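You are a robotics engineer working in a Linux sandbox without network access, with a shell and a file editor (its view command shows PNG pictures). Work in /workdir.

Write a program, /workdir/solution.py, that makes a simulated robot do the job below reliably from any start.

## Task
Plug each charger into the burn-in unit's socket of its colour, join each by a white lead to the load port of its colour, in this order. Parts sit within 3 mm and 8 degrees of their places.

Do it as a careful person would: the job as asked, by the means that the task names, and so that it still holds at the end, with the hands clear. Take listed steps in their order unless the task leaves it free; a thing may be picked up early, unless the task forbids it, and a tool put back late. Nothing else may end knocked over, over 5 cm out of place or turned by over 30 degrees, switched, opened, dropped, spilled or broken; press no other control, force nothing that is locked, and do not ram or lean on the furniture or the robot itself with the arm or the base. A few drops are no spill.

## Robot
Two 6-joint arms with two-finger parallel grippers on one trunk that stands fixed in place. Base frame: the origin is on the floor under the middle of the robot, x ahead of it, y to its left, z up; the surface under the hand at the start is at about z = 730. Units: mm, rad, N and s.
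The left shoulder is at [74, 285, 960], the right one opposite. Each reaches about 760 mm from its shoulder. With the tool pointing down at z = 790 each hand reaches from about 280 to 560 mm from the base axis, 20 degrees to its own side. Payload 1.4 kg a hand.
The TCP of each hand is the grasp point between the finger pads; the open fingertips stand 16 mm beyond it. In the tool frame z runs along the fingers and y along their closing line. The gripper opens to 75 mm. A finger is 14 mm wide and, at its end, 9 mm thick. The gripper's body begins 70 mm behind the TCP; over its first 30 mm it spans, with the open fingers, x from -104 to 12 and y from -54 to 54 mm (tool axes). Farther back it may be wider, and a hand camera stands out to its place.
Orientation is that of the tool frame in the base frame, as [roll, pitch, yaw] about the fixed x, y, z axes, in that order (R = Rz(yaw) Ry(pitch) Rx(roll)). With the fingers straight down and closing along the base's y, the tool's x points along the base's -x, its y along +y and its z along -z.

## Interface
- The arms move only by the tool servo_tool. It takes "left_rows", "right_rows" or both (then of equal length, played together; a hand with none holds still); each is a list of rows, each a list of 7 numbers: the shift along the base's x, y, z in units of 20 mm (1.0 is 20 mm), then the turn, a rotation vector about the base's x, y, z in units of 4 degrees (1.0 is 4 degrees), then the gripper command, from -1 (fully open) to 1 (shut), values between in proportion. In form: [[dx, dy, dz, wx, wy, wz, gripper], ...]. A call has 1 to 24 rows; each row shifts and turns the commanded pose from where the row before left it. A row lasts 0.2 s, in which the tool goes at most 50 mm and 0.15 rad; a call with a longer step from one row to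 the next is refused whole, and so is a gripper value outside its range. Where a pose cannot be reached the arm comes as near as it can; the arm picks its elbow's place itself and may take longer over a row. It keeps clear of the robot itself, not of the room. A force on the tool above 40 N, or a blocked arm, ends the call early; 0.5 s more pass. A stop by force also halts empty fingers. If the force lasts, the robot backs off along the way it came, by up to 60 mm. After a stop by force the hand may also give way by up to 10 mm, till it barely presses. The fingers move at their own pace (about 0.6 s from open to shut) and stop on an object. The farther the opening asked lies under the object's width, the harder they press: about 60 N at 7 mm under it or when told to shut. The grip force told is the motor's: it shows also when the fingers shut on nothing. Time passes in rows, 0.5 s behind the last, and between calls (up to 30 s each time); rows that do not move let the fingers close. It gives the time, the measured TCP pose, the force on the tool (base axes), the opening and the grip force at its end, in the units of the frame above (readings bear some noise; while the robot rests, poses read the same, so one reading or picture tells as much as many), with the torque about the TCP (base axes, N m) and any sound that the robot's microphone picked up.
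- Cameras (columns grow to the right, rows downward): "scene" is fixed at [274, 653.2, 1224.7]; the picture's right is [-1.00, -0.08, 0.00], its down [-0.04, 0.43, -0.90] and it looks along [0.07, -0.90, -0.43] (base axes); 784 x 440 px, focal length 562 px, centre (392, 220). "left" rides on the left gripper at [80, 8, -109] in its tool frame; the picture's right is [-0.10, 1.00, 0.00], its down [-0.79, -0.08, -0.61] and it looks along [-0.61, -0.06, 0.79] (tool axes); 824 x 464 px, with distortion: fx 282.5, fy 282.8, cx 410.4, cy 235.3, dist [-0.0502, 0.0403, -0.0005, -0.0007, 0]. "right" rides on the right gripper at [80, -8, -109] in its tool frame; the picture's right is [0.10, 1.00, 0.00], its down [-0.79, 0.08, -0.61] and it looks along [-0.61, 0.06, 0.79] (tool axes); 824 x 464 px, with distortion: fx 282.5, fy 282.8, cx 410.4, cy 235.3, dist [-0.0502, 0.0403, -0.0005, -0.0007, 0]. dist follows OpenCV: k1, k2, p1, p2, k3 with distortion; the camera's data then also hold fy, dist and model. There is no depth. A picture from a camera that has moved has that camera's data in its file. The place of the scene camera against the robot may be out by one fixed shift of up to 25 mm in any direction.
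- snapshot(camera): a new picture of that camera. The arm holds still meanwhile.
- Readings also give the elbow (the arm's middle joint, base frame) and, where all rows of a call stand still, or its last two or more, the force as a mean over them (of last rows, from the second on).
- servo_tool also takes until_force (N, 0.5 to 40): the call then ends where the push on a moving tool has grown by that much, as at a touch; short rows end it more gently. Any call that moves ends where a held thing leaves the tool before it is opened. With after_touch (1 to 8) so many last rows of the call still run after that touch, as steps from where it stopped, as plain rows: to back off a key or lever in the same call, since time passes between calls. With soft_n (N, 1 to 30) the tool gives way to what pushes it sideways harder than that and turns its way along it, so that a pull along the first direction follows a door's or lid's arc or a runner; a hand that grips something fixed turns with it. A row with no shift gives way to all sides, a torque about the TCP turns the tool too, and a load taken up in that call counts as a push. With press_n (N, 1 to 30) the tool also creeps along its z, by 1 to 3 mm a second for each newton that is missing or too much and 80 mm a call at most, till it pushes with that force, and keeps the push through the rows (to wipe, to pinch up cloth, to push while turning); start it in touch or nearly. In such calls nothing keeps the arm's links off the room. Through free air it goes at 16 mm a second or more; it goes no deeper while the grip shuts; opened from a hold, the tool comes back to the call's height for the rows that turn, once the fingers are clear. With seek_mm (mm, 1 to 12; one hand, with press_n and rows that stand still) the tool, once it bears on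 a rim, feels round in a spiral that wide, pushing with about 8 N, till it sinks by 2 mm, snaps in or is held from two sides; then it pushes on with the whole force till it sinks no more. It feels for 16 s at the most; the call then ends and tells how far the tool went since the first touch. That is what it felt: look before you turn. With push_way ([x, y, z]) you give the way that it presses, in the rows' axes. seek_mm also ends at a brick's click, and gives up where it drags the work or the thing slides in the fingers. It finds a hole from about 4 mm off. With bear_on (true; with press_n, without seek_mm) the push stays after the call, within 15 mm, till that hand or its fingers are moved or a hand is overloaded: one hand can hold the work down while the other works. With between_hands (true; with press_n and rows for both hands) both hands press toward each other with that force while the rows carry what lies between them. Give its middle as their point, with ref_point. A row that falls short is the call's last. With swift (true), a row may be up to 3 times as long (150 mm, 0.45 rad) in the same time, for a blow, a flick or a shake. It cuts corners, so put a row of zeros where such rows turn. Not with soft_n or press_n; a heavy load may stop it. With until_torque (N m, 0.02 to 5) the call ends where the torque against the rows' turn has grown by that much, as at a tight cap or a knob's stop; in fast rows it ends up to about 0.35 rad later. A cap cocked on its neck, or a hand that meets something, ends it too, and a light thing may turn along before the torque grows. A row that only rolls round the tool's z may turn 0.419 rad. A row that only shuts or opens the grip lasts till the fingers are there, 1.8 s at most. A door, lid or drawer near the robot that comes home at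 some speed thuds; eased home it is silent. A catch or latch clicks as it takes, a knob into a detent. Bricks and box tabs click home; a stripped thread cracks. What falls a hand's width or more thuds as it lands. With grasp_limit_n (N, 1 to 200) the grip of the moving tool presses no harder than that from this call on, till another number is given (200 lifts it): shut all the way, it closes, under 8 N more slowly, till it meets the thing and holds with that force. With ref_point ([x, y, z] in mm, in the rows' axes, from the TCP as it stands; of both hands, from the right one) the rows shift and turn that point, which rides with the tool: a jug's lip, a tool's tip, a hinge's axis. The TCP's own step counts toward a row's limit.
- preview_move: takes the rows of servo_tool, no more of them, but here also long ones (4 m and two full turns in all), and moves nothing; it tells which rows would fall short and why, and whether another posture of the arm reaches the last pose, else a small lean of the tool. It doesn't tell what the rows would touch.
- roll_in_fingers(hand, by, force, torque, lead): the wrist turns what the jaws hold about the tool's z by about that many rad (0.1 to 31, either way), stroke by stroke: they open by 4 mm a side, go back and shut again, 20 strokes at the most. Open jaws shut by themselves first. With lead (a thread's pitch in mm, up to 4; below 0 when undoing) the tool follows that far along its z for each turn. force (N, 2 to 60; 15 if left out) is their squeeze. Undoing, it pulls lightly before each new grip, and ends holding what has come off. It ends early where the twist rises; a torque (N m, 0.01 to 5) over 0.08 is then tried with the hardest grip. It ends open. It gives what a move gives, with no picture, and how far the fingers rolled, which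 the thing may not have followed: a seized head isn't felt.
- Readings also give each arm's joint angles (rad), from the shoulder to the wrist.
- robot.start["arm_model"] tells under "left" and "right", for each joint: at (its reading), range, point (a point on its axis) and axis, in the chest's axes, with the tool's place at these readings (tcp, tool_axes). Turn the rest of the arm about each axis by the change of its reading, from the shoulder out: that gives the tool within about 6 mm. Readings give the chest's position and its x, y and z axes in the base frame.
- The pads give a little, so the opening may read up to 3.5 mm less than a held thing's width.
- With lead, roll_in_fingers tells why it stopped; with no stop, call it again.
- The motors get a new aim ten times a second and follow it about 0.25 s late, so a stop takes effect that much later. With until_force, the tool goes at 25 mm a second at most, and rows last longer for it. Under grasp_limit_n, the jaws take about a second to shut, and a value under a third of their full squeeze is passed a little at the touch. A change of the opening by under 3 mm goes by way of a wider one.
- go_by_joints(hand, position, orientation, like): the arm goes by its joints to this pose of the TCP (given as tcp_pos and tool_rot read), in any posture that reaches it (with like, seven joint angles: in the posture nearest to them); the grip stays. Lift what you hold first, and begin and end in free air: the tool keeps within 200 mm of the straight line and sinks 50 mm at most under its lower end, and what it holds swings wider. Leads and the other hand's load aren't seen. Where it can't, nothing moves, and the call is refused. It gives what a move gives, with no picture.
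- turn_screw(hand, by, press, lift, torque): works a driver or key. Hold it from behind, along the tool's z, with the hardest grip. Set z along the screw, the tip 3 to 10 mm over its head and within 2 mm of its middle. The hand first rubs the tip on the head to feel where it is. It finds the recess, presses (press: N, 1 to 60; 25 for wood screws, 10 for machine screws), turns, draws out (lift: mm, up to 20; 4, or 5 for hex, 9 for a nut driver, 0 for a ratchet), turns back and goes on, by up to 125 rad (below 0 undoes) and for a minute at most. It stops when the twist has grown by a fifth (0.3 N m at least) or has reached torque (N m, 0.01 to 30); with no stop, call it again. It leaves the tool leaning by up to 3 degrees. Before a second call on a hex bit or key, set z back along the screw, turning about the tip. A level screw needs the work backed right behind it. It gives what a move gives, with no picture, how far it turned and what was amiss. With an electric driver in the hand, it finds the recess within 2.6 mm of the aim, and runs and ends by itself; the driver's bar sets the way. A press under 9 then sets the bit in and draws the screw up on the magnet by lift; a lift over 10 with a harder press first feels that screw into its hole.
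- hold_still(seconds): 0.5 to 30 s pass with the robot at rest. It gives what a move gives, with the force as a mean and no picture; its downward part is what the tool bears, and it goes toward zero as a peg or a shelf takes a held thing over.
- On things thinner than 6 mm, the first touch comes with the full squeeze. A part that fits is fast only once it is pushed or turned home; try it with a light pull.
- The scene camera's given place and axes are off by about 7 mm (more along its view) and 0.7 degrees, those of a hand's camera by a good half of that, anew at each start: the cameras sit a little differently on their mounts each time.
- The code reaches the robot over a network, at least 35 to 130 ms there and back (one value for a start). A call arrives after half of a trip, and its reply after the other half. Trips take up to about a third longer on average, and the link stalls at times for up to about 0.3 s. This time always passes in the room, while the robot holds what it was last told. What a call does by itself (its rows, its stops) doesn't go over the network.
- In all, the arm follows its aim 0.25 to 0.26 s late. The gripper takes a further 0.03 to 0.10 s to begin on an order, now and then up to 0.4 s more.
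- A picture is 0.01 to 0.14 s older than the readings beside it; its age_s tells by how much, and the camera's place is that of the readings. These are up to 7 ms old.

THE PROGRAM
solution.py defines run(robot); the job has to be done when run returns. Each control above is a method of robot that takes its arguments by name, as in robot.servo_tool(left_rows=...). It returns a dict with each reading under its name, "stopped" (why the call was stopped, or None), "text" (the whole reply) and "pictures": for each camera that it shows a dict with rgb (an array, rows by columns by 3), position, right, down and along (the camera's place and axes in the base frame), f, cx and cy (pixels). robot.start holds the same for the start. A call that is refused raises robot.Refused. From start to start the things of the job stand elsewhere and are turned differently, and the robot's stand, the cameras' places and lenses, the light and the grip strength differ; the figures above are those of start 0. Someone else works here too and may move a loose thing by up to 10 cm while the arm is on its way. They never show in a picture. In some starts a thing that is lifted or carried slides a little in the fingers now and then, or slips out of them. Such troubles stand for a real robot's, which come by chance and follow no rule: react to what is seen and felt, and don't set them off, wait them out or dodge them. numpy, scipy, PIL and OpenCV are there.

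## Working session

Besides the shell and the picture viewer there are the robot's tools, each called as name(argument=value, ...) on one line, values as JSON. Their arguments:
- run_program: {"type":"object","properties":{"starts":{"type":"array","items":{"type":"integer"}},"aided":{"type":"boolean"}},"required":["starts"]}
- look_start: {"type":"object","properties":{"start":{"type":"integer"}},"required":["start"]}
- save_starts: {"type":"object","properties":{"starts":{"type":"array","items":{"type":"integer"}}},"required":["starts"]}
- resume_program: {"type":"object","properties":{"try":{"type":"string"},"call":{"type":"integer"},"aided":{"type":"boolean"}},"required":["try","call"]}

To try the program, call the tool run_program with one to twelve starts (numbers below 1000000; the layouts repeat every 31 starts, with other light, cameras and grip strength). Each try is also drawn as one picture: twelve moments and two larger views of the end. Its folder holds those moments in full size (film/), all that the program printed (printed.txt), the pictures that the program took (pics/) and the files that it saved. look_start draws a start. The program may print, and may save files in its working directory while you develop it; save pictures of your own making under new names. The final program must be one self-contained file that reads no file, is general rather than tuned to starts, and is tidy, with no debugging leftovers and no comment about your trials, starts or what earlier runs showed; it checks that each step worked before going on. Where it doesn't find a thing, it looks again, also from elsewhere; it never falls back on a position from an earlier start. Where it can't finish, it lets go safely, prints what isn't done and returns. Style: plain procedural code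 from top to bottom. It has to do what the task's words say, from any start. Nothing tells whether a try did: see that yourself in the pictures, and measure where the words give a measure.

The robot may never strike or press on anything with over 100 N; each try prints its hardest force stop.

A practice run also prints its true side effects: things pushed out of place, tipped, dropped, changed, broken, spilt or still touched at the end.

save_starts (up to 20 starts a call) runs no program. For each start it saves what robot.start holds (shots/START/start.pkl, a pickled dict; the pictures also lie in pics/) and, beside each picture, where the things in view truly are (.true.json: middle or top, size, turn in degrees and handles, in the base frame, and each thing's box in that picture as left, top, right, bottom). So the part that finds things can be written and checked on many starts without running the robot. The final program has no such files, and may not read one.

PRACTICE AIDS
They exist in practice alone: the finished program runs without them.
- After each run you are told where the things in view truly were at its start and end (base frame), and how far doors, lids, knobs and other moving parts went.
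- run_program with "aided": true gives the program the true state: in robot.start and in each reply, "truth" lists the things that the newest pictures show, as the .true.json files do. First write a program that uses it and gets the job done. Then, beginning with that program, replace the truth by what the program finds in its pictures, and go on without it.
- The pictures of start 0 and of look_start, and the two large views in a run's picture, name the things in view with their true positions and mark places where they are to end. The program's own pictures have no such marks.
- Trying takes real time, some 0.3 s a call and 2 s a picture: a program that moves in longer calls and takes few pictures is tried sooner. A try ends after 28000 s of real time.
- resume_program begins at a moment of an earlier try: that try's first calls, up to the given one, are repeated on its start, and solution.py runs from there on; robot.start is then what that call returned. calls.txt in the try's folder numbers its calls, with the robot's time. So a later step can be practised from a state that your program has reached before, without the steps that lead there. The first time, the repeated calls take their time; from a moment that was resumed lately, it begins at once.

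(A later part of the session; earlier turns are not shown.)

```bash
        rows += [[*(row[:6] / n).tolist(), arm["grip"]]] * n
        arm["aim"] = goal
    for k in range(0, len(rows), 24):
        reply = arm["robot"].servo_tool(**{arm["name"] + "_rows": rows[k:k + 24]})
        take_readings(arm, reply)
        if reply["stopped"] or "out of reach" in reply["text"]:
            P_("   STOP", arm["name"], note(arm["robot"])[:260])  #D
            arm["aim"] = arm["read"].copy()
            return False
    return True


def set_opening(arm, opening, wait=True):
    arm["grip"] = float(np.clip(1 - opening / 37.5, -1, 1))
    if wait:
        follow(arm, [arm["aim"]] * 2)


def note_fix(arm, true):
    """Remember where the tool truly was at this reading, and from all such pairs how the unit is turned."""
    arm["fixes"].append((arm["read"], true))
    read, seen = (np.array([complex(*pair[k][:2, 3]) for pair in arm["fixes"]]) for k in (0, 1))
    by_sight = np.exp(1j * np.radians(six(true @ inv(arm["read"]))[5]))
    by_travel = np.vdot(read - read.mean(), seen - seen.mean())
    arm["heading"] = pose(turn=(0, 0, np.degrees(np.angle(by_travel + 3000 * by_sight))))[:3, :3]


def in_unit(arm):
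    """Where the tool truly is in the unit's frame."""
    read, true = arm["fixes"][-1]
    result = pose(true[:3, 3] + arm["heading"] @ (arm["read"][:3, 3] - read[:3, 3]))
    result[:3, :3] = true[:3, :3] @ read[:3, :3].T @ arm["read"][:3, :3]
    return result


def in_base(arm, T):
    """The reading at which the tool truly stands at a pose in the unit's frame."""
    read, true = arm["fixes"][-1]
    result = pose(read[:3, 3] + arm["heading"].T @ (T[:3, 3] - true[:3, 3]))
    result[:3, :3] = read[:3, :3] @ true[:3, :3].T @ T[:3, :3]
    return result


def go(arm, *goals, step=30.0):
    """Go through poses in the unit's frame and come to rest at the last."""
    return follow(arm, [in_base(arm, goal) for goal in goals + goals[-1:] * 2], step)


def in_reach(arm, *goals):
    """Whether the arm gets through poses in the unit's frame, with some way to spare about the last."""
    last = goals[-1]
    spare = [pose((x, y, 0)) @ pose(last[:3, 3], (0, 0, turn)) @ pose(-last[:3, 3]) @ last
             for x, y, turn in ((10, -10 * arm["side"], 6), (-8, 0, -6))]
    poses = [arm["aim"]] + [in_base(arm, goal) for goal in [*goals, *spare]]
    rows = [row_between(arm, a, b).tolist() for a, b in zip(poses, poses[1:])]
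    try:
        return "every row is in reach" in arm["robot"].preview_move(**{arm["name"] + "_rows": rows})["text"]
    except arm["robot"].Refused:
        return False


def rise(arm):
    """Draw the hand up, clear of all that is on the table."""
    height = in_unit(arm)[2, 3] if arm["fixes"] else np.inf
    if height < 90:
        go(arm, raised(in_unit(arm), 95 - height))


def park(arm):
    goal = tool_pose((300, 330 * arm["side"], 970), 0)
    for _ in range(3):
        if np.linalg.norm(arm["read"][:3, 3] - goal[:3, 3]) > 20:
            rise(arm)
            follow(arm, [goal])


def chain(arm, angles):
    """The tool's pose at these joint angles, and each joint's axis with a point on it."""
    model = arm["robot"].start["arm_model"][arm["name"]]
    T, axes, points = np.eye(4), [], []
    for angle, at, point, axis in zip(angles, model["at"], model["point"], model["axis"]):
        axes.append(T[:3, :3] @ axis)
        points.append(apply(T, point))
        T = T @ pose(point, np.degrees(angle - at) * np.array(axis)) @ pose(-np.array(point))
    tool = pose(model["tcp"])
    tool[:3, :3] = np.transpose(model["tool_axes"])
    return T @ tool, np.array(axes), np.array(points)


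def wound_up(arm, force, tip):
    """How far the command must lead the tool, in tool axes, for its soft joints to push with a force at a tip."""
    tool, axes, points = chain(arm, arm["angles"])
    torques = np.cross(axes, apply(tool, tip) - points) @ force
    torques[2] = 0
    return inv(tool) @ chain(arm, arm["angles"] + torques / STIFFNESS)[0]

# ---------------------------------------------------------------- looking

def photo(arm):
    pic = dict(arm["robot"].snapshot(camera=arm["name"])["pictures"][arm["name"]])
    add_layers(pic)
    return pic


def look(arm):
    """A picture, with the camera's pose in the unit's frame as the unit's face shows it."""
    pic = photo(arm)
    mask_hand(pic, inv(arm["mount"]), arm["opening"])
    camera = in_unit(arm) @ arm["mount"]
    spread = (15, 15, 15, 2, 2 if camera[2, 3] > 75 else 0.05, 2)  # From low down the face hardly shows the pitch.
    for span, rolls in ((1.5, (0,)), (4.5, range(-3, 4))):
        start = slide_onto(pic, unit_outline, inv(camera), span, rolls)
        T, share = fit(pic, unit_outline, start, inv(camera), spread, (6, 4, 4, 3, 3, 2, 1.5))
        if share > 0.6:
            break
    pic["fixed"] = share > 0.45
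    if pic["fixed"]:
        note_fix(arm, inv(T) @ inv(arm["mount"]))
    pic["camera"] = in_unit(arm) @ arm["mount"]
    pic["note"] = "U%.2f %.1f" % (share, np.linalg.norm(inv(T)[:3, 3] - camera[:3, 3]))  #D
    return pic


def get_bearings(arm):
    """Find the unit, and where the camera truly sits on the hand; gives the picture, or None without the unit."""
    y, yaw = (40, -15) if arm["name"] == "left" else (-190, 0)
    for x, aside, z in ((380, 0, 890), (350, -60, 920), (400, 50, 880), (330, 0, 960)):
        follow(arm, [tool_pose((x, y + aside, z), 50, yaw)] * 4)
        pic = photo(arm)
        told = inv(told_camera(pic)) @ arm["read"]
        outline = finger_outline(arm["opening"])
        T, fingers = fit(pic, outline, slide_onto(pic, outline, told, 5), told, (8, 8, 8, 0.3, 0.3, 0.3), (4, 3, 2, 1.5))
        unit, share = search_unit(pic)
        P_("bearings %.2f %.2f" % (fingers, share), six(inv(T)))  #D
        if share > 0.75 and fingers > 0.35:
            arm["mount"], pic["camera"] = inv(T), inv(unit)
            note_fix(arm, inv(unit) @ T)
            return pic
    return None


def survey(arms, colours, plugged, thorough):
    """Look the table over from above with the right hand's camera, from more places if thorough."""
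    arm = arms["right"]
    park(arms["left"])
    rise(arm)
    set_opening(arm, 0, wait=False)
    pics = []
    for y, x, z in [(190, 330, 860), (90, 300, 890), (0, 330, 860), (-110, 300, 890), (-220, 330, 860)][not thorough::2 - thorough]:
        goal = tool_pose((x, in_base(arm, pose((-260, y, 150)))[1, 3], z), 10)
        if follow(arm, [goal] * 3) or follow(arm, [goal] * 3):
            pics.append(look(arm))
    table = read_table([pic for pic in pics if pic["fixed"]] or [look(arm)], colours, plugged)
    P_(arm["robot"].n, "t=%d SURVEY" % arm["robot"].t, [p["note"] for p in pics], show(table))  #D
    return table
E
cat > dev/act.py <<'E'

# ---------------------------------------------------------------- handling parts

GRASPS = {"charger": tool_pose((-34, 0, 9), 40), "wide": tool_pose((-22.5, 0, 12.9), 40), "narrow": tool_pose((-27, 0, 12.8), 45)}
WAITING = {"charger": (-30, 0, 17), "wide": (-60, 0, 2), "narrow": (-45, 0, 17)}
FINGER_ROOM = 12.0


def hand_points(opening):
    """Points on the fingers and round the camera, in the tool's frame."""
    t = np.linspace(0, 1, 30)[:, None]
    lines = [np.add(tip, t * np.array(way)) + (0, opening / 2, 0) for tip, way in (
        ((-6.5, 0, 17), (-97, 0, -72)), ((-6.5, 3, 17), (-97, 22, -72)), ((6.5, 0, 16), (5, 0, -86)), ((6.5, 3, 16), (5, 22, -86)))]
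    camera = [(80 + x, y, -109 + z) for x in (-14, 14) for y in (0, 12, 24) for z in (-14, 14)]
    half = np.vstack(lines + [camera])
    return np.vstack([half, half * (1, -1, 1)])


def overlap(table, thing, grasp):
    """How many points of the hand would be inside other things at this grasp."""
    points = apply(thing["pose"] @ grasp, hand_points(SIZES[thing["kind"]][0] + FINGER_ROOM))
    heights = on_map(height_map(table, thing), points)
    return np.sum((heights > 0) & (points[:, 2] < heights + 2))


def holds(arm):
    return arm["opening"] > 2


def pick(arm, thing, grasp):
    """Take a lying thing and lift it; gives it with its pose in the hand, or None with the hand empty."""
    outline, place = outline_of(thing, "off mat"), thing["pose"]
    set_opening(arm, SIZES[thing["kind"]][0] + FINGER_ROOM, wait=False)
    go(arm, raised(place @ grasp, 110), raised(place @ grasp, 65))
    lead = np.zeros(3)
    for k, height in enumerate((None, 28, 0, 0, 0, 0, 0)):
        if height is not None and not go(arm, raised(place @ pose(lead) @ grasp, height), step=10):
            return None
        pic = look(arm)
        expected = inv(pic["camera"]) @ place
        doubt = 0.7 if pic["fixed"] else 8
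        spread = (15, 15, doubt, 0.5, 0.5, 10) if k == 0 else (2, 2, doubt if height else 2, 0.5, 0.5, 3)
        T, share = fit(pic, outline, slide_onto(pic, outline, expected, 5 if k == 0 else 1.5), expected, spread, (4, 3, 2, 1.5))
        P_(arm["robot"].n, " pick", height, pic["note"], "q%.2f" % share, six(pic["camera"] @ T)[[0, 1, 2, 5]], "off", six(inv(pic["camera"] @ T) @ in_unit(arm) @ inv(grasp)), truth_near(arm, place))  #D
        if share > 0.45:
            place = pose((pic["camera"] @ T)[:3, 3], (0, 0, heading_of(pic["camera"] @ T)))
        elif height != 0:
            return None
        off = six(inv(place) @ in_unit(arm) @ inv(grasp))[:3]
        if height == 0:
            if np.all(np.abs(off) < (1.5, 3.5, 1.2)):
                break
            lead = np.clip(lead - 0.6 * off, -3, 3)
    if np.any(np.abs(off) > (4, 5, 4)):
        return None
    held = six(grasp @ inv(in_unit(arm)) @ place)
    set_opening(arm, 0)
    go(arm, raised(in_unit(arm), 30), step=10)
    P_("  gripped", arm["opening"], held)  #D
    return dict(thing, held=inv(grasp) @ pose((held[0], 0, held[2]), (0, held[4], 0))) if holds(arm) else None


def see_in_hand(arm, part, pic):
    """Measure how the part sits in the fingers; False if it can't be made out."""
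    outline, expected = outline_of(part), inv(arm["mount"]) @ part["held"]
    T, share = fit(pic, outline, expected, expected, (0.5, 0.5, 1, 0.3, 1, 0.3), (3, 2, 1.5))
    if share < 0.75:
        starts = [expected @ pose((x, 0, z), (0, pitch, 0)) for x in (-6, 0, 6) for z in range(-6, 7, 2) for pitch in (-12, 0, 12)]
        slid = max((fit(pic, outline, start, expected, (5, 0.5, 5, 0.3, 10, 0.3), (4, 3, 2, 1.5)) for start in starts), key=lambda r: r[1])
        P_("  search %.2f %.2f" % (share, slid[1]), six(inv(expected) @ slid[0]))  #D
        if slid[1] > share + 0.2:
            T, share = slid
    part["held"] = arm["mount"] @ T
    P_(arm["robot"].n, " in hand q%.2f" % share, pic["note"], six(GRASPS[part["kind"]] @ part["held"]), arm["opening"], truth_near(arm, pic["camera"] @ T))  #D
    return share > 0.4


def tip_of(part):
    return part["held"] @ pose((TIPS[part["kind"]], 0, 0))


def tip_offset(arm, part, seat):
    """Where a new picture shows the part's tip: its depth in the socket and how far aside and above."""
    pic = look(arm)
    e = six(inv(seat) @ in_unit(arm) @ tip_of(part))
    E = inv(arm["mount"]) @ part["held"]; T, q = fit(pic, outline_of(part), E, E, (0.5, 0.5, 1, 0.3, 1, 0.3), (3, 2, 1.5))  #D
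    P_(arm["robot"].n, "  tip", pic["note"], e, "q%.2f" % q, six(inv(E) @ T)[[0, 1, 2, 4, 5]], "F", arm["force"], truth_near(arm, seat), arm["heard"])  #D
    return e[:3]


def pressing(arm, part, goal, shift, force=0):
    """The command that puts the tool a shift (in the unit's axes) from a goal and pushes the part ahead with a force."""
    return pose(arm["heading"].T @ shift) @ goal @ wound_up(arm, force * arm["heading"][0], tip_of(part)[:3, 3])


def find_mouth(arm, part, seat, attempt):
    """Peck at a socket, correcting the aim by sight, till the tip enters; gives its depth, or None."""
    side = 7 * np.sign(arm["angles"][0])  # Coming from the same side each time takes up the play of the first joint.
    approach = [((-7, side, 0),), ((-7, side, 0),), ((-7, 0.4 * side, 0),), ((-6, 0, 0),)]
    goal = in_base(arm, seat @ inv(tip_of(part)))
    follow(arm, [pressing(arm, part, goal, *step) for step in [((-16, side, 0),)] + approach + [((-5, 0, 0),)] * 2], step=15)
    goal = pressing(arm, part, arm["aim"], (-1, 0, 0) - tip_offset(arm, part, seat))
    face = 0.0
    for k in range(4):
        touch = [((x, 0, z), force) for x, z, force in (
            (-4, 0, 0), (-2, 0, 0), (0, 0, 0), (0, 0, 1), (0, 0, 2), (0, 1, 3), (0, -1, 4), (0, 0, 4), (0.5, 0, 6), (1, 0, 8))]
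        follow(arm, [pressing(arm, part, goal, *step) for step in [((-5, 0, 0),)] + approach + touch])
        if not holds(arm):
            return None
        offset = tip_offset(arm, part, seat)
        if offset[0] > face + 2:
            return offset[0]
        face = min(face, offset[0])
        turn = 2.4 * (4 * attempt + k)
        wanted = np.array([0.4 * np.cos(turn), 0.7 * np.sin(turn)]) * min(attempt + 0.7 * (k > 1), 2)
        goal = pressing(arm, part, goal, np.r_[0, wanted - offset[1:]] * 0.8)
    return None


def push_home(arm, part, seat, depth):
    """Push an entered part on, a little harder at each step, then ease off; True if it went all the way."""
    full, force, arm["heard"] = TIPS[part["kind"]], 8, ""
    for _ in range(10):
        goal, ahead, force = in_base(arm, seat @ inv(tip_of(part))), min(depth + 2, full + 0.5), min(force + 3, 20)
        follow(arm, [pressing(arm, part, goal, *step) for step in (
            ((depth, 0, 0), force - 2), ((ahead, 0, 1), force - 1), ((ahead, 0, -1), force), ((ahead, 0, 0), force))])
        before, depth = depth, tip_offset(arm, part, seat)[0]
        if depth - before < 0.4 and ("snap" in arm["heard"] or force == 20) or not holds(arm):
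            break
        if depth - before > 2:
            force -= 3
    goal = in_base(arm, seat @ inv(tip_of(part)))
    follow(arm, [pressing(arm, part, goal, (depth, 0, 0), force * share) for share in (0.75, 0.5, 0.25, 0, 0)])
    return "snap" in arm["heard"] or depth > full - 1.5


def draw_back(arm, part, seat):
    """Draw a part straight back till its tip is clear of the socket."""
    tip = inv(seat) @ in_unit(arm) @ tip_of(part)
    go(arm, pose((min(-8 - tip[0, 3], 0), 0, 0)) @ in_unit(arm), step=4)


def insert(arm, part, seat):
    """Bring a held part to its seat and push it home; False if that didn't come off."""
    kind = part["kind"]
    if abs(arm["opening"] + 1.3 - SIZES[kind][0]) > 1.8:
        return False
    waiting = seat @ pose(WAITING[kind]) @ inv(tip_of(part))
    here = in_unit(arm)
    go(arm, raised(here, max(0, 62 - here[2, 3])), raised(waiting, 62 - waiting[2, 3]), step=20)
    for attempt in range(5):
        go(arm, seat @ pose(WAITING[kind]) @ inv(tip_of(part)), step=15)
        pic = look(arm)
        if not (holds(arm) and pic["fixed"] and see_in_hand(arm, part, pic)):
            return False
        x, _, z, _, pitch, _ = six(GRASPS[kind] @ part["held"])
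        if not (-3 < x < 7 and abs(z) < 5 and abs(pitch) < 6):
            return False
        depth = find_mouth(arm, part, seat, attempt)
        if depth is not None and push_home(arm, part, seat, depth):
            return True
        draw_back(arm, part, seat)
    return False


def let_go(arm, kind):
    set_opening(arm, SIZES[kind][0] + FINGER_ROOM)
    here = in_unit(arm)
    back = -20 * unit_length(here[:3, 1] @ pose(turn=(0, 0, 90))[:3, :3])
    go(arm, pose(back * (1, 1, 0) + (0, 0, 35)) @ here, step=10)


def is_seated(pic, part):
    """Whether a picture shows a part at its seat."""
    outline, expected = outline_of(part), inv(pic["camera"]) @ part["pose"]
    T, share = fit(pic, outline, expected, expected, (4, 1, 0.5, 1, 2, 2), (5, 4, 3, 2, 1.5))
    off = six(inv(expected) @ T)
    P_("  seated?", part["kind"], pic["note"], "q%.2f" % share, off)  #D
    return share > 0.35 and np.linalg.norm(off[:3]) < 3


def lay_down(arm, part, place):
    """Set a held part down at a lying pose and let go."""
    here, goal = in_unit(arm), place @ inv(part["held"])
    go(arm, raised(here, max(0, 62 - here[2, 3])), raised(goal, 62 - goal[2, 3]), step=20)
    look(arm)
    if holds(arm):
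        go(arm, raised(goal, 12), raised(goal, 1), step=8)
    let_go(arm, part["kind"])


def other_grasps(kind):
    """Ways to take a thing that is only to be moved: more upright, from its far end, or a plug by its sleeve."""
    return [pose((along, 0, 0), (0, 0, flip)) @ tool_pose((-16 * np.sin(np.radians(tilt)), 0, 19.3 - SIZES[kind][1] / 2), tilt)
            for along in ((-20,) if kind == "charger" else (-13, -33)) for flip in (0, 180) for tilt in (20, 0, 40)]


def set_aside(arms, table, thing, places):
    """Move a lying thing to one of some free places, turned toward the unit; False if no hand can."""
    kind, heading = thing["kind"], heading_of(thing["pose"])
    for grasp in sorted(other_grasps(kind), key=lambda grasp: overlap(table, thing, grasp)):
        taken = thing["pose"] @ grasp
        way = [raised(taken, 110), taken]
        for arm in (arm for arm in (arms["right"], arms["left"]) if in_reach(arm, *way)):
            for place in (lying(kind, *spot, heading * rest) for rest in (0, 0.5) for spot in places):
                if in_reach(arm, *way, raised(taken, 45), raised(place @ grasp, 45), place @ grasp):
                    P_("SET ASIDE", arm["name"], kind, thing.get("colour"), six(thing["pose"])[[0, 1, 5]], six(place)[[0, 1, 5]], six(grasp), overlap(table, thing, grasp))  #D
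                    if arm is arms["left"]:
                        park(arms["right"])
                    part = pick(arm, thing, grasp)
                    if part:
                        lay_down(arm, part, place)
                    return True
    return False


def plug_in(arms, table, thing, seat, keep_clear, patient):
    """One go at seating a lying thing; True if it sits. One that lies awkwardly is moved to a better place instead."""
    kind, grasp = thing["kind"], GRASPS[thing["kind"]]
    places = free_places(table, kind, (-50 if kind == "charger" else -120, seat[1, 3]), keep_clear)
    taken = thing["pose"] @ grasp
    able = [arm for arm in (arms["right"], arms["left"]) if in_base(arm, seat)[1, 3] * arm["side"] > -50]
    able.sort(key=lambda arm: -in_base(arm, seat)[1, 3] * arm["side"])
    arm = next((arm for arm in able if in_reach(arm, raised(taken, 110), taken)), None)
    P_("PLUG IN", kind, thing.get("colour"), six(thing["pose"])[[0, 1, 5]], "to", seat[1, 3], arm and arm["name"], "overlap", overlap(table, thing, grasp))  #D
    if (arm is None or patient and overlap(table, thing, grasp) > 2) and set_aside(arms, table, thing, places) or arm is None:
        return False
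    if arm is arms["left"]:
        park(arms["right"])
    part = pick(arm, thing, grasp)
    if part is None:
        return False
    if not insert(arm, part, seat):
        if holds(arm):
            lay_down(arm, part, lying(kind, *places[0], 0) if places else thing["pose"])
        return False
    let_go(arm, kind)
    return is_seated(look(arm), dict(thing, pose=seat))

# ---------------------------------------------------------------- the job

def seat_of(kind, y):
    x = -0.8 - CHARGER_LENGTH * (kind == "wide")
    return pose((x, y + LOAD_OFFSET * (kind == "narrow"), PORT_HEIGHT))


def blocks(charger, y):
    """Whether a lying charger is in the way of another that goes into the socket at y."""
    corners = apply(charger["pose"], [(x, side, 0) for x in (0, -CHARGER_LENGTH) for side in (-17, 17)])
    return corners[:, 0].max() > -100 and corners[:, 1].min() < y + 24 and corners[:, 1].max() > y - 24


def plug_chargers(arms, bays, plugged):
    """Plug in the chargers, first moving any that lie before another's socket; gives the colours left over."""
    waiting, misses = dict(bays), dict.fromkeys(bays, 0)
    for _ in range(30):
        if not waiting or min(misses[colour] for colour in waiting) > 5:
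            break
        table = survey(arms, waiting, plugged, any(misses[colour] > 1 for colour in waiting))
        chargers = {thing["colour"]: thing for thing in table["lying"][::-1] if thing["kind"] == "charger"}
        for colour in set(waiting) - set(chargers):
            misses[colour] += 2
        blockers = {colour: [other for other in chargers if other != colour and blocks(chargers[other], waiting[colour])] for colour in chargers}
        clear_of = {colour: [y for other, y in waiting.items() if other != colour] for colour in chargers}
        ready = [colour for colour in chargers if not blockers[colour] and misses[colour] <= 5]
        if ready:
            colour = min(ready, key=misses.get)
            seat = seat_of("charger", waiting[colour])
            if plug_in(arms, table, chargers[colour], seat, clear_of[colour], misses[colour] < 2):
                plugged.append(dict(chargers[colour], pose=seat))
                del waiting[colour]
            else:
                misses[colour] += 1
            continue
        for colour in sorted({other for others in blockers.values() for other in others}, key=lambda c: -waiting[c]):
            places = free_places(table, "charger", (-50, waiting[colour]), clear_of[colour])
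            if places and set_aside(arms, table, chargers[colour], places):
                break
    return list(waiting)


def other_end(table, seat):
    """The lying narrow plug that the cable from a seated wide one runs to, or None."""
    tracks = [cable_tracks(pic, seat) for pic in table["pics"]]
    plugs = [thing for thing in table["lying"] if thing["kind"] == "narrow"]
    costs = [min(lead_cost(track, plug["pose"]) for track in tracks) for plug in plugs]
    P_("  costs", np.array(costs))  #D
    return plugs[np.argmin(costs)] if costs and min(costs) < 20 else None


def join_bay(arms, y, colours, plugged):
    """Run a lead from the charger at y to its load port; True if both ends sit."""
    for kind in ("wide", "narrow"):
        seat = seat_of(kind, y)
        for attempt in range(8):
            table = survey(arms, colours, plugged, attempt > 1)
            if kind == "wide":
                plug = min((thing for thing in table["lying"] if thing["kind"] == kind), key=lambda t: t["pose"][1, 3], default=None)
            else:
                plug = other_end(table, seat_of("wide", y))
            if plug and plug_in(arms, table, plug, seat, [], attempt < 2):
                plugged.append(dict(plug, pose=seat))
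                break
        else:
            return False
    return True


def run(robot):
    arms = {name: new_arm(robot, name) for name in ("left", "right")}
    park(arms["right"])
    seen_left = get_bearings(arms["left"])
    park(arms["left"])
    pic = get_bearings(arms["right"])
    if pic is None or seen_left is None:
        print("Not done: the burn-in unit was not found.")
        return
    bays = dict(zip(bay_colours(pic), BAYS))
    plugged = []
    P_(bays)  #D
    loose = plug_chargers(arms, bays, plugged)
    save_state("s1", robot, arms=arms, bays=bays, plugged=plugged)  #D
    unjoined = [colour for colour in list(bays)[::-1] if colour in loose or not join_bay(arms, bays[colour], loose, plugged)]
    for arm in arms.values():
        park(arm)
    for colour in loose:
        print(f"Not done: the {colour} charger is not plugged in.")
    for colour in unjoined:
        print(f"Not done: the {colour} charger is not joined to its load port.")
    if not unjoined:
        print("All five chargers are plugged in and joined to their load ports.")
E
python - <<'E'
s=open('/workdir/dev/vis.py').read()
s=s.replace("import numpy as np\n","import numpy as np\nfrom scipy.optimize import linear_sum_assignment\n")
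s=s.replace('''"narrow": (13.0, 10.0)}
''','''"narrow": (13.0, 10.0)}
LENGTHS = {"charger": CHARGER_LENGTH, "wide": PLUG_LENGTH, "narrow": PLUG_LENGTH}
TIPS = {"charger": 16.0, "wide": 9.0, "narrow": 6.5}
''').replace('''PORT_HEIGHT = 26.7
''','''PORT_HEIGHT = 26.7
UNIT_LEFT, UNIT_RIGHT, UNIT_TOP = 250, -290, 74.3
''').replace("(0, y, PORT_HEIGHT + 47.6)","(0, y, UNIT_TOP)")
open('/workdir/dev/vis.py','w').write(s)
E
cat > dev/rec.py <<'E'

import pickle, time, os, traceback
np.set_printoptions(precision=1, suppress=True, linewidth=250)
class Rec:
    def __init__(s,robot):
        s.robot=robot; s.start=robot.start; s.Refused=robot.Refused; s.log=[]; s.n=0; s.t=0; s.moved=None; s.last=robot.start
    def __getattr__(s,name):
        f=getattr(s.robot,name)
        def call(**k):
            r=f(**k); s.n+=1; s.last=r; s.t=r.get('time_s',s.t); s.moved=r if name=='servo_tool' else s.moved
            s.log.append((name,k,{a:(b if a!='pictures' else {c:{x:y for x,y in p.items() if x!='rgb'} for c,p in b.items()}) for a,b in r.items()}))
            if s.n>LIMIT[0]: raise SystemError('call limit')
            return r
        return call
LIMIT=[2500]
def save_state(name,rb,**k):
    arms=k['arms']; k['arms']={h:{x:y for x,y in a.items() if x!='robot'} for h,a in arms.items()}
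    pickle.dump(k,open(name+'.pkl','wb')); P_('STATE',name,'call',rb.n)
def load_state(f,rb):
    k=pickle.load(open(f,'rb'))
    for a in k['arms'].values(): a['robot']=rb
    return k
work=run
def run(robot):
    rb=Rec(robot)
    try: work(rb)
    except Exception: P_(traceback.format_exc()); print('EXC')
    finally: pickle.dump((dict(rb.start,pictures=None),rb.log),open('log.pkl','wb')); P_('END',rb.n,rb.t)
LOG=[]
def P_(*a):
    if not LOG: LOG.append(open('out.txt','w'))
    print(*a,file=LOG[0],flush=True)
def note(rb):
    return ' | '.join(l for l in rb.moved['text'].split('\n') if not l.startswith(('left_','right_','chest','right joints','left joints','time_s')))
NT=[0]
def show(table):
    NT[0]+=1
    pickle.dump(dict(table,pics=[{k:v for k,v in p.items() if k not in('layers','on mat')} for p in table['pics']],clutter=np.uint8(np.minimum(table['clutter'],255))),open('table%02d.pkl'%NT[0],'wb'))
    return '#%d '%NT[0]+' '.join('%s(%d,%d,%d)%d'%(t.get('colour',t['kind'])[:2],*t['pose'][:2,3],heading_of(t['pose']),100*t['share']) for t in sorted(table['lying'],key=lambda t:(t['kind']!='charger',-t['pose'][1,3])))
def truth_near(arm,T):
    ts=[t for t in arm['robot'].last.get('truth',[]) if 'lead' not in t['name']]
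    if not ts: return ''
    p=in_base(arm,T@pose((-12,0,0)))[:3,3]; t=min(ts,key=lambda t:np.linalg.norm(t['centre']-p))
    return '%s%s y%s t%s'%(t['name'][:2],[int(v) for v in t['centre']],t.get('yaw',0)+90,t.get('tilt')) if np.linalg.norm(t['centre']-p)<45 else ''
E
cat > dev/build.sh <<'E'
cd /workdir; cat dev/vis.py dev/find.py dev/ctl.py dev/act.py dev/rec.py $1 > solution.py; python -c "import ast;ast.parse(open('solution.py').read())"
E
sed -i "s#exec(open('/workdir/dev/find.py').read())#exec(open('/workdir/dev/find.py').read()); exec(open('/workdir/dev/ctl.py').read()); exec(open('/workdir/dev/act.py').read()); P_=print#" dev/dv.py
cat > dev/t16.py <<'E'
import sys; sys.path.insert(0,'dev')
exec(open('dev/dv.py').read())
from multiprocessing import Pool
import time
cv2.setNumThreads(1); np.set_printoptions(precision=1)
def one(s):
    V=pickle.load(open('runs/013_start%s/views.pkl'%s,'rb')); st,log=pickle.load(open('runs/013_start%s/log.pkl'%s,'rb'))
    add_layers(V[0]); bays=dict(zip(bay_colours(V[0]),BAYS)); pics=[V[6],V[7],V[8]]
    for p in pics: add_layers(p); mask_hand(p,inv(pose((80,-7,-107),(-30.65,-27.7,81.1))),0)
    t=time.time(); T=read_table(pics,list(HUES),[]); out='%s %s %.0fs '%(s,[b[:2] for b in bays],time.time()-t)
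    out+=' '.join('%s(%d,%d,%d)%d'%(t.get('colour',t['kind'])[:2],*t['pose'][:2,3],heading_of(t['pose']),100*t['share']) for t in sorted(T['lying'],key=lambda t:(t['kind']!='charger',-t['pose'][1,3])))
    ch={t['colour']:t for t in T['lying'] if t['kind']=='charger'}
    out+='\n   '+str({c[:2]:([o[:2] for o in ch if o!=c and blocks(ch[o],bays[c])],[p.tolist() for p in free_places(T,'charger',(-50,bays[c]),[y for o,y in bays.items() if o!=c])[:1]]) for c in ch})
    out+='\n   overlap '+str([int(overlap(T,t,GRASPS[t['kind']])) for t in T['lying']])
    im=np.dstack([T['bare']*80,T['bare']*120,np.minimum(height_map(T,None)*5,255)]).astype('u1')[::-1,::-1].copy()
    return out,im
R=Pool(2).map(one,map(int,sys.argv[1:]))
for o,i in R: print(o)
montage([i for o,i in R],3,'dev/m.png',0.6)
E
python dev/t16.py 2 3 4 5 7 8 9 10 11
```

```text
2 ['ye', 'bl', 'or', 'pu', 'pi'] 24s or(-61,176,-21)97 pu(-65,79,1)99 ye(-65,19,6)98 pi(-51,-113,23)99 bl(-38,-217,-9)99 wi(-142,186,-14)86 na(-153,146,-15)82 wi(-153,103,15)95 na(-141,63,16)96 wi(-159,11,14)92 na(-149,-29,13)100 wi(-166,-87,12)98 na(-156,-128,12)98 wi(-113,-233,15)98 na(-101,-273,14)95
   {'pi': (['bl'], [[-38, -280]]), 'bl': (['pu'], [[-50, -46]]), 'pu': (['pi'], [[-50, -65]]), 'ye': (['or'], [[-50, 250]]), 'or': (['ye'], [[-50, -34]])}
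   overlap [0, 0, 0, 0, 0, 0, 0, 0, 0, 0, 0, 0, 0, 0, 0]
3 ['ye', 'bl', 'or', 'pu', 'pi'] 22s or(-68,178,0)97 pu(-60,48,-27)99 ye(-70,-27,-8)97 pi(-33,-138,0)97 bl(-58,-199,39)97 wi(-149,249,14)90 na(-139,207,13)78 wi(-136,112,0)98 na(-135,70,0)95 wi(-166,-2,-7)96 na(-171,-43,-7)98 wi(-147,-88,2)98 na(-145,-129,3)98 wi(-118,-282,17)93 na(-103,-321,17)97
   {'pu': (['pi'], [[-50, -88]]), 'pi': (['bl'], [[-50, -284]]), 'bl': (['pu'], [[-50, 127]]), 'or': (['ye'], [[-110, -170]]), 'ye': (['or'], [[-50, 240]])}
   overlap [0, 0, 0, 0, 0, 0, 0, 0, 0, 5, 0, 0, 0, 0, 0]
4 ['ye', 'bl', 'or', 'pu', 'pi'] 26s or(-38,168,-7)96 pu(-65,79,0)98 ye(-61,-17,-15)97 pi(-40,-129,-21)96 bl(-52,-198,13)97 wi(-191,196,31)94 na(-170,161,31)95 wi(-198,92,18)93 na(-185,52,17)94 wi(-150,-13,25)96 na(-132,-50,24)94 wi(-194,-82,24)73 na(-179,-121,24)93 wi(-211,-251,-144)87 na(-166,-271,34)93
   {'pu': (['pi'], [[-50, -66]]), 'ye': (['or'], [[-50, 238]]), 'bl': (['pu'], [[-99, 131]]), 'pi': (['bl'], [[-50, -265]]), 'or': (['ye'], [[-121, 29]])}
   overlap [0, 0, 0, 0, 0, 0, 0, 0, 0, 0, 0, 0, 0, 0, 0]
5 ['ye', 'bl', 'or', 'pu', 'pi'] 20s or(-39,186,16)93 pu(-60,86,-3)98 ye(-51,-23,10)94 pi(-70,-126,15)93 bl(-39,-198,-9)97 wi(-159,211,8)89 na(-153,170,8)88 wi(-203,83,2)81 na(-201,41,2)92 wi(-169,-20,10)97 na(-162,-59,10)92 wi(-184,-110,10)95 na(-176,-152,10)93 wi(-95,-299,-35)91 na(-119,-333,-34)95
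   {'pu': (['pi'], [[-95, -78]]), 'bl': (['pu'], [[-121, 116]]), 'ye': (['or'], [[-62, 244]]), 'or': (['ye'], [[-50, 27]]), 'pi': (['bl'], [[-48, -253]])}
   overlap [0, 0, 0, 0, 0, 0, 0, 0, 0, 0, 0, 0, 0, 0, 0]
7 ['ye', 'bl', 'or', 'pu', 'pi'] 20s or(-40,193,6)95 pu(-41,101,15)97 ye(-57,13,-2)96 pi(-46,-119,1)97 bl(-66,-190,-8)97 wi(-179,221,29)83 na(-159,185,29)83 wi(-164,103,4)89 na(-161,61,4)95 wi(-170,-6,-24)95 na(-187,-44,-24)92 wi(-146,-108,-8)94 na(-152,-149,-9)95 wi(-119,-275,-4)94 na(-122,-317,-4)97
   {'pu': (['pi'], [[-50, -70]]), 'pi': (['bl'], [[-50, -247]]), 'bl': (['pu'], [[-98, 142]]), 'ye': (['or'], [[-61, 253]]), 'or': (['ye'], [[-50, -37]])}
   overlap [0, 0, 0, 0, 0, 0, 0, 0, 0, 0, 0, 0, 0, 0, 0]
8 ['ye', 'bl', 'or', 'pu', 'pi'] 18s or(-37,161,-3)93 pu(-50,82,16)95 ye(-36,-13,1)97 pi(-39,-123,-12)95 bl(-40,-184,0)98 wi(-55,272,-1)75 na(-55,231,0)90 wi(-165,141,2)98 na(-163,99,2)93 wi(-143,12,-5)90 na(-146,-28,-4)93 wi(-171,-100,2)97 na(-169,-141,2)97 wi(-92,-237,1)96 na(-88,-279,3)91
   {'bl': (['pu'], [[-99, 132]]), 'ye': ([], [[-99, 195]]), 'pi': (['bl'], [[-103, -196]]), 'pu': (['pi'], [[-50, -66]]), 'or': (['ye'], [[-113, 57]])}
   overlap [0, 0, 0, 0, 0, 0, 0, 0, 0, 0, 0, 0, 0, 0, 0]
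9 ['ye', 'bl', 'or', 'pu', 'pi'] 21s or(-76,153,0)96 pu(-64,84,1)96 ye(-63,15,4)96 pi(-65,-117,9)99 bl(-42,-208,15)96 wi(-221,178,-14)84 na(-231,137,-13)86 wi(-189,90,19)94 na(-175,52,19)96 wi(-155,-19,0)93 na(-155,-62,0)97 wi(-179,-118,22)90 na(-163,-156,22)98 wi(-132,-276,-34)98 na(-155,-310,-34)87
   {'pi': (['bl'], [[-60, -275]]), 'pu': (['pi'], [[-50, -67]]), 'bl': (['pu'], [[-139, 134]]), 'ye': ([], [[-50, 213]]), 'or': (['ye'], [[-50, -37]])}
   overlap [0, 0, 0, 0, 0, 0, 0, 0, 0, 0, 0, 0, 0, 0, 0]
10 ['ye', 'bl', 'or', 'pu', 'pi'] 20s or(-43,147,-7)88 pu(-57,64,23)74 ye(-63,-25,-24)94 pi(-46,-168,6)83 bl(-33,-235,-6)91 wi(-69,258,-23)81 na(-85,219,-23)87 wi(-140,170,-28)80 na(-161,133,-28)88 wi(-179,29,-4)89 na(-181,-12,-4)94 wi(-128,-110,-14)84 na(-137,-150,-13)87 wi(-214,-193,-10)85 na(-221,-234,-9)91
   {'ye': ([], [[-50, 314]]), 'bl': ([], [[-116, 97]]), 'or': (['ye'], [[-111, -64]]), 'pi': (['bl'], [[-97, -227]]), 'pu': ([], [[-50, -104]])}
   overlap [0, 0, 0, 0, 0, 0, 0, 0, 0, 0, 8, 0, 0, 6, 0]
11 ['ye', 'bl', 'or', 'pu', 'pi'] 20s or(-51,166,-17)94 pu(-56,62,-15)98 ye(-54,-38,-13)98 pi(-43,-124,-6)98 bl(-58,-198,10)98 wi(-183,226,3)83 na(-180,183,3)85 wi(-167,129,12)98 na(-172,86,5)92 wi(-153,-18,-28)97 na(-171,-57,-32)97 wi(-122,-125,-27)88 na(-141,-162,-26)95 wi(-180,-212,-27)98 na(-199,-249,-27)97
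   {'pu': (['pi'], [[-50, -268]]), 'bl': (['pu'], [[-100, 125]]), 'pi': (['bl'], [[-50, -268]]), 'ye': (['or'], [[-50, 235]]), 'or': (['ye'], [[-91, 20]])}
   overlap [0, 0, 0, 0, 0, 0, 0, 0, 0, 0, 0, 0, 0, 0, 0]
```

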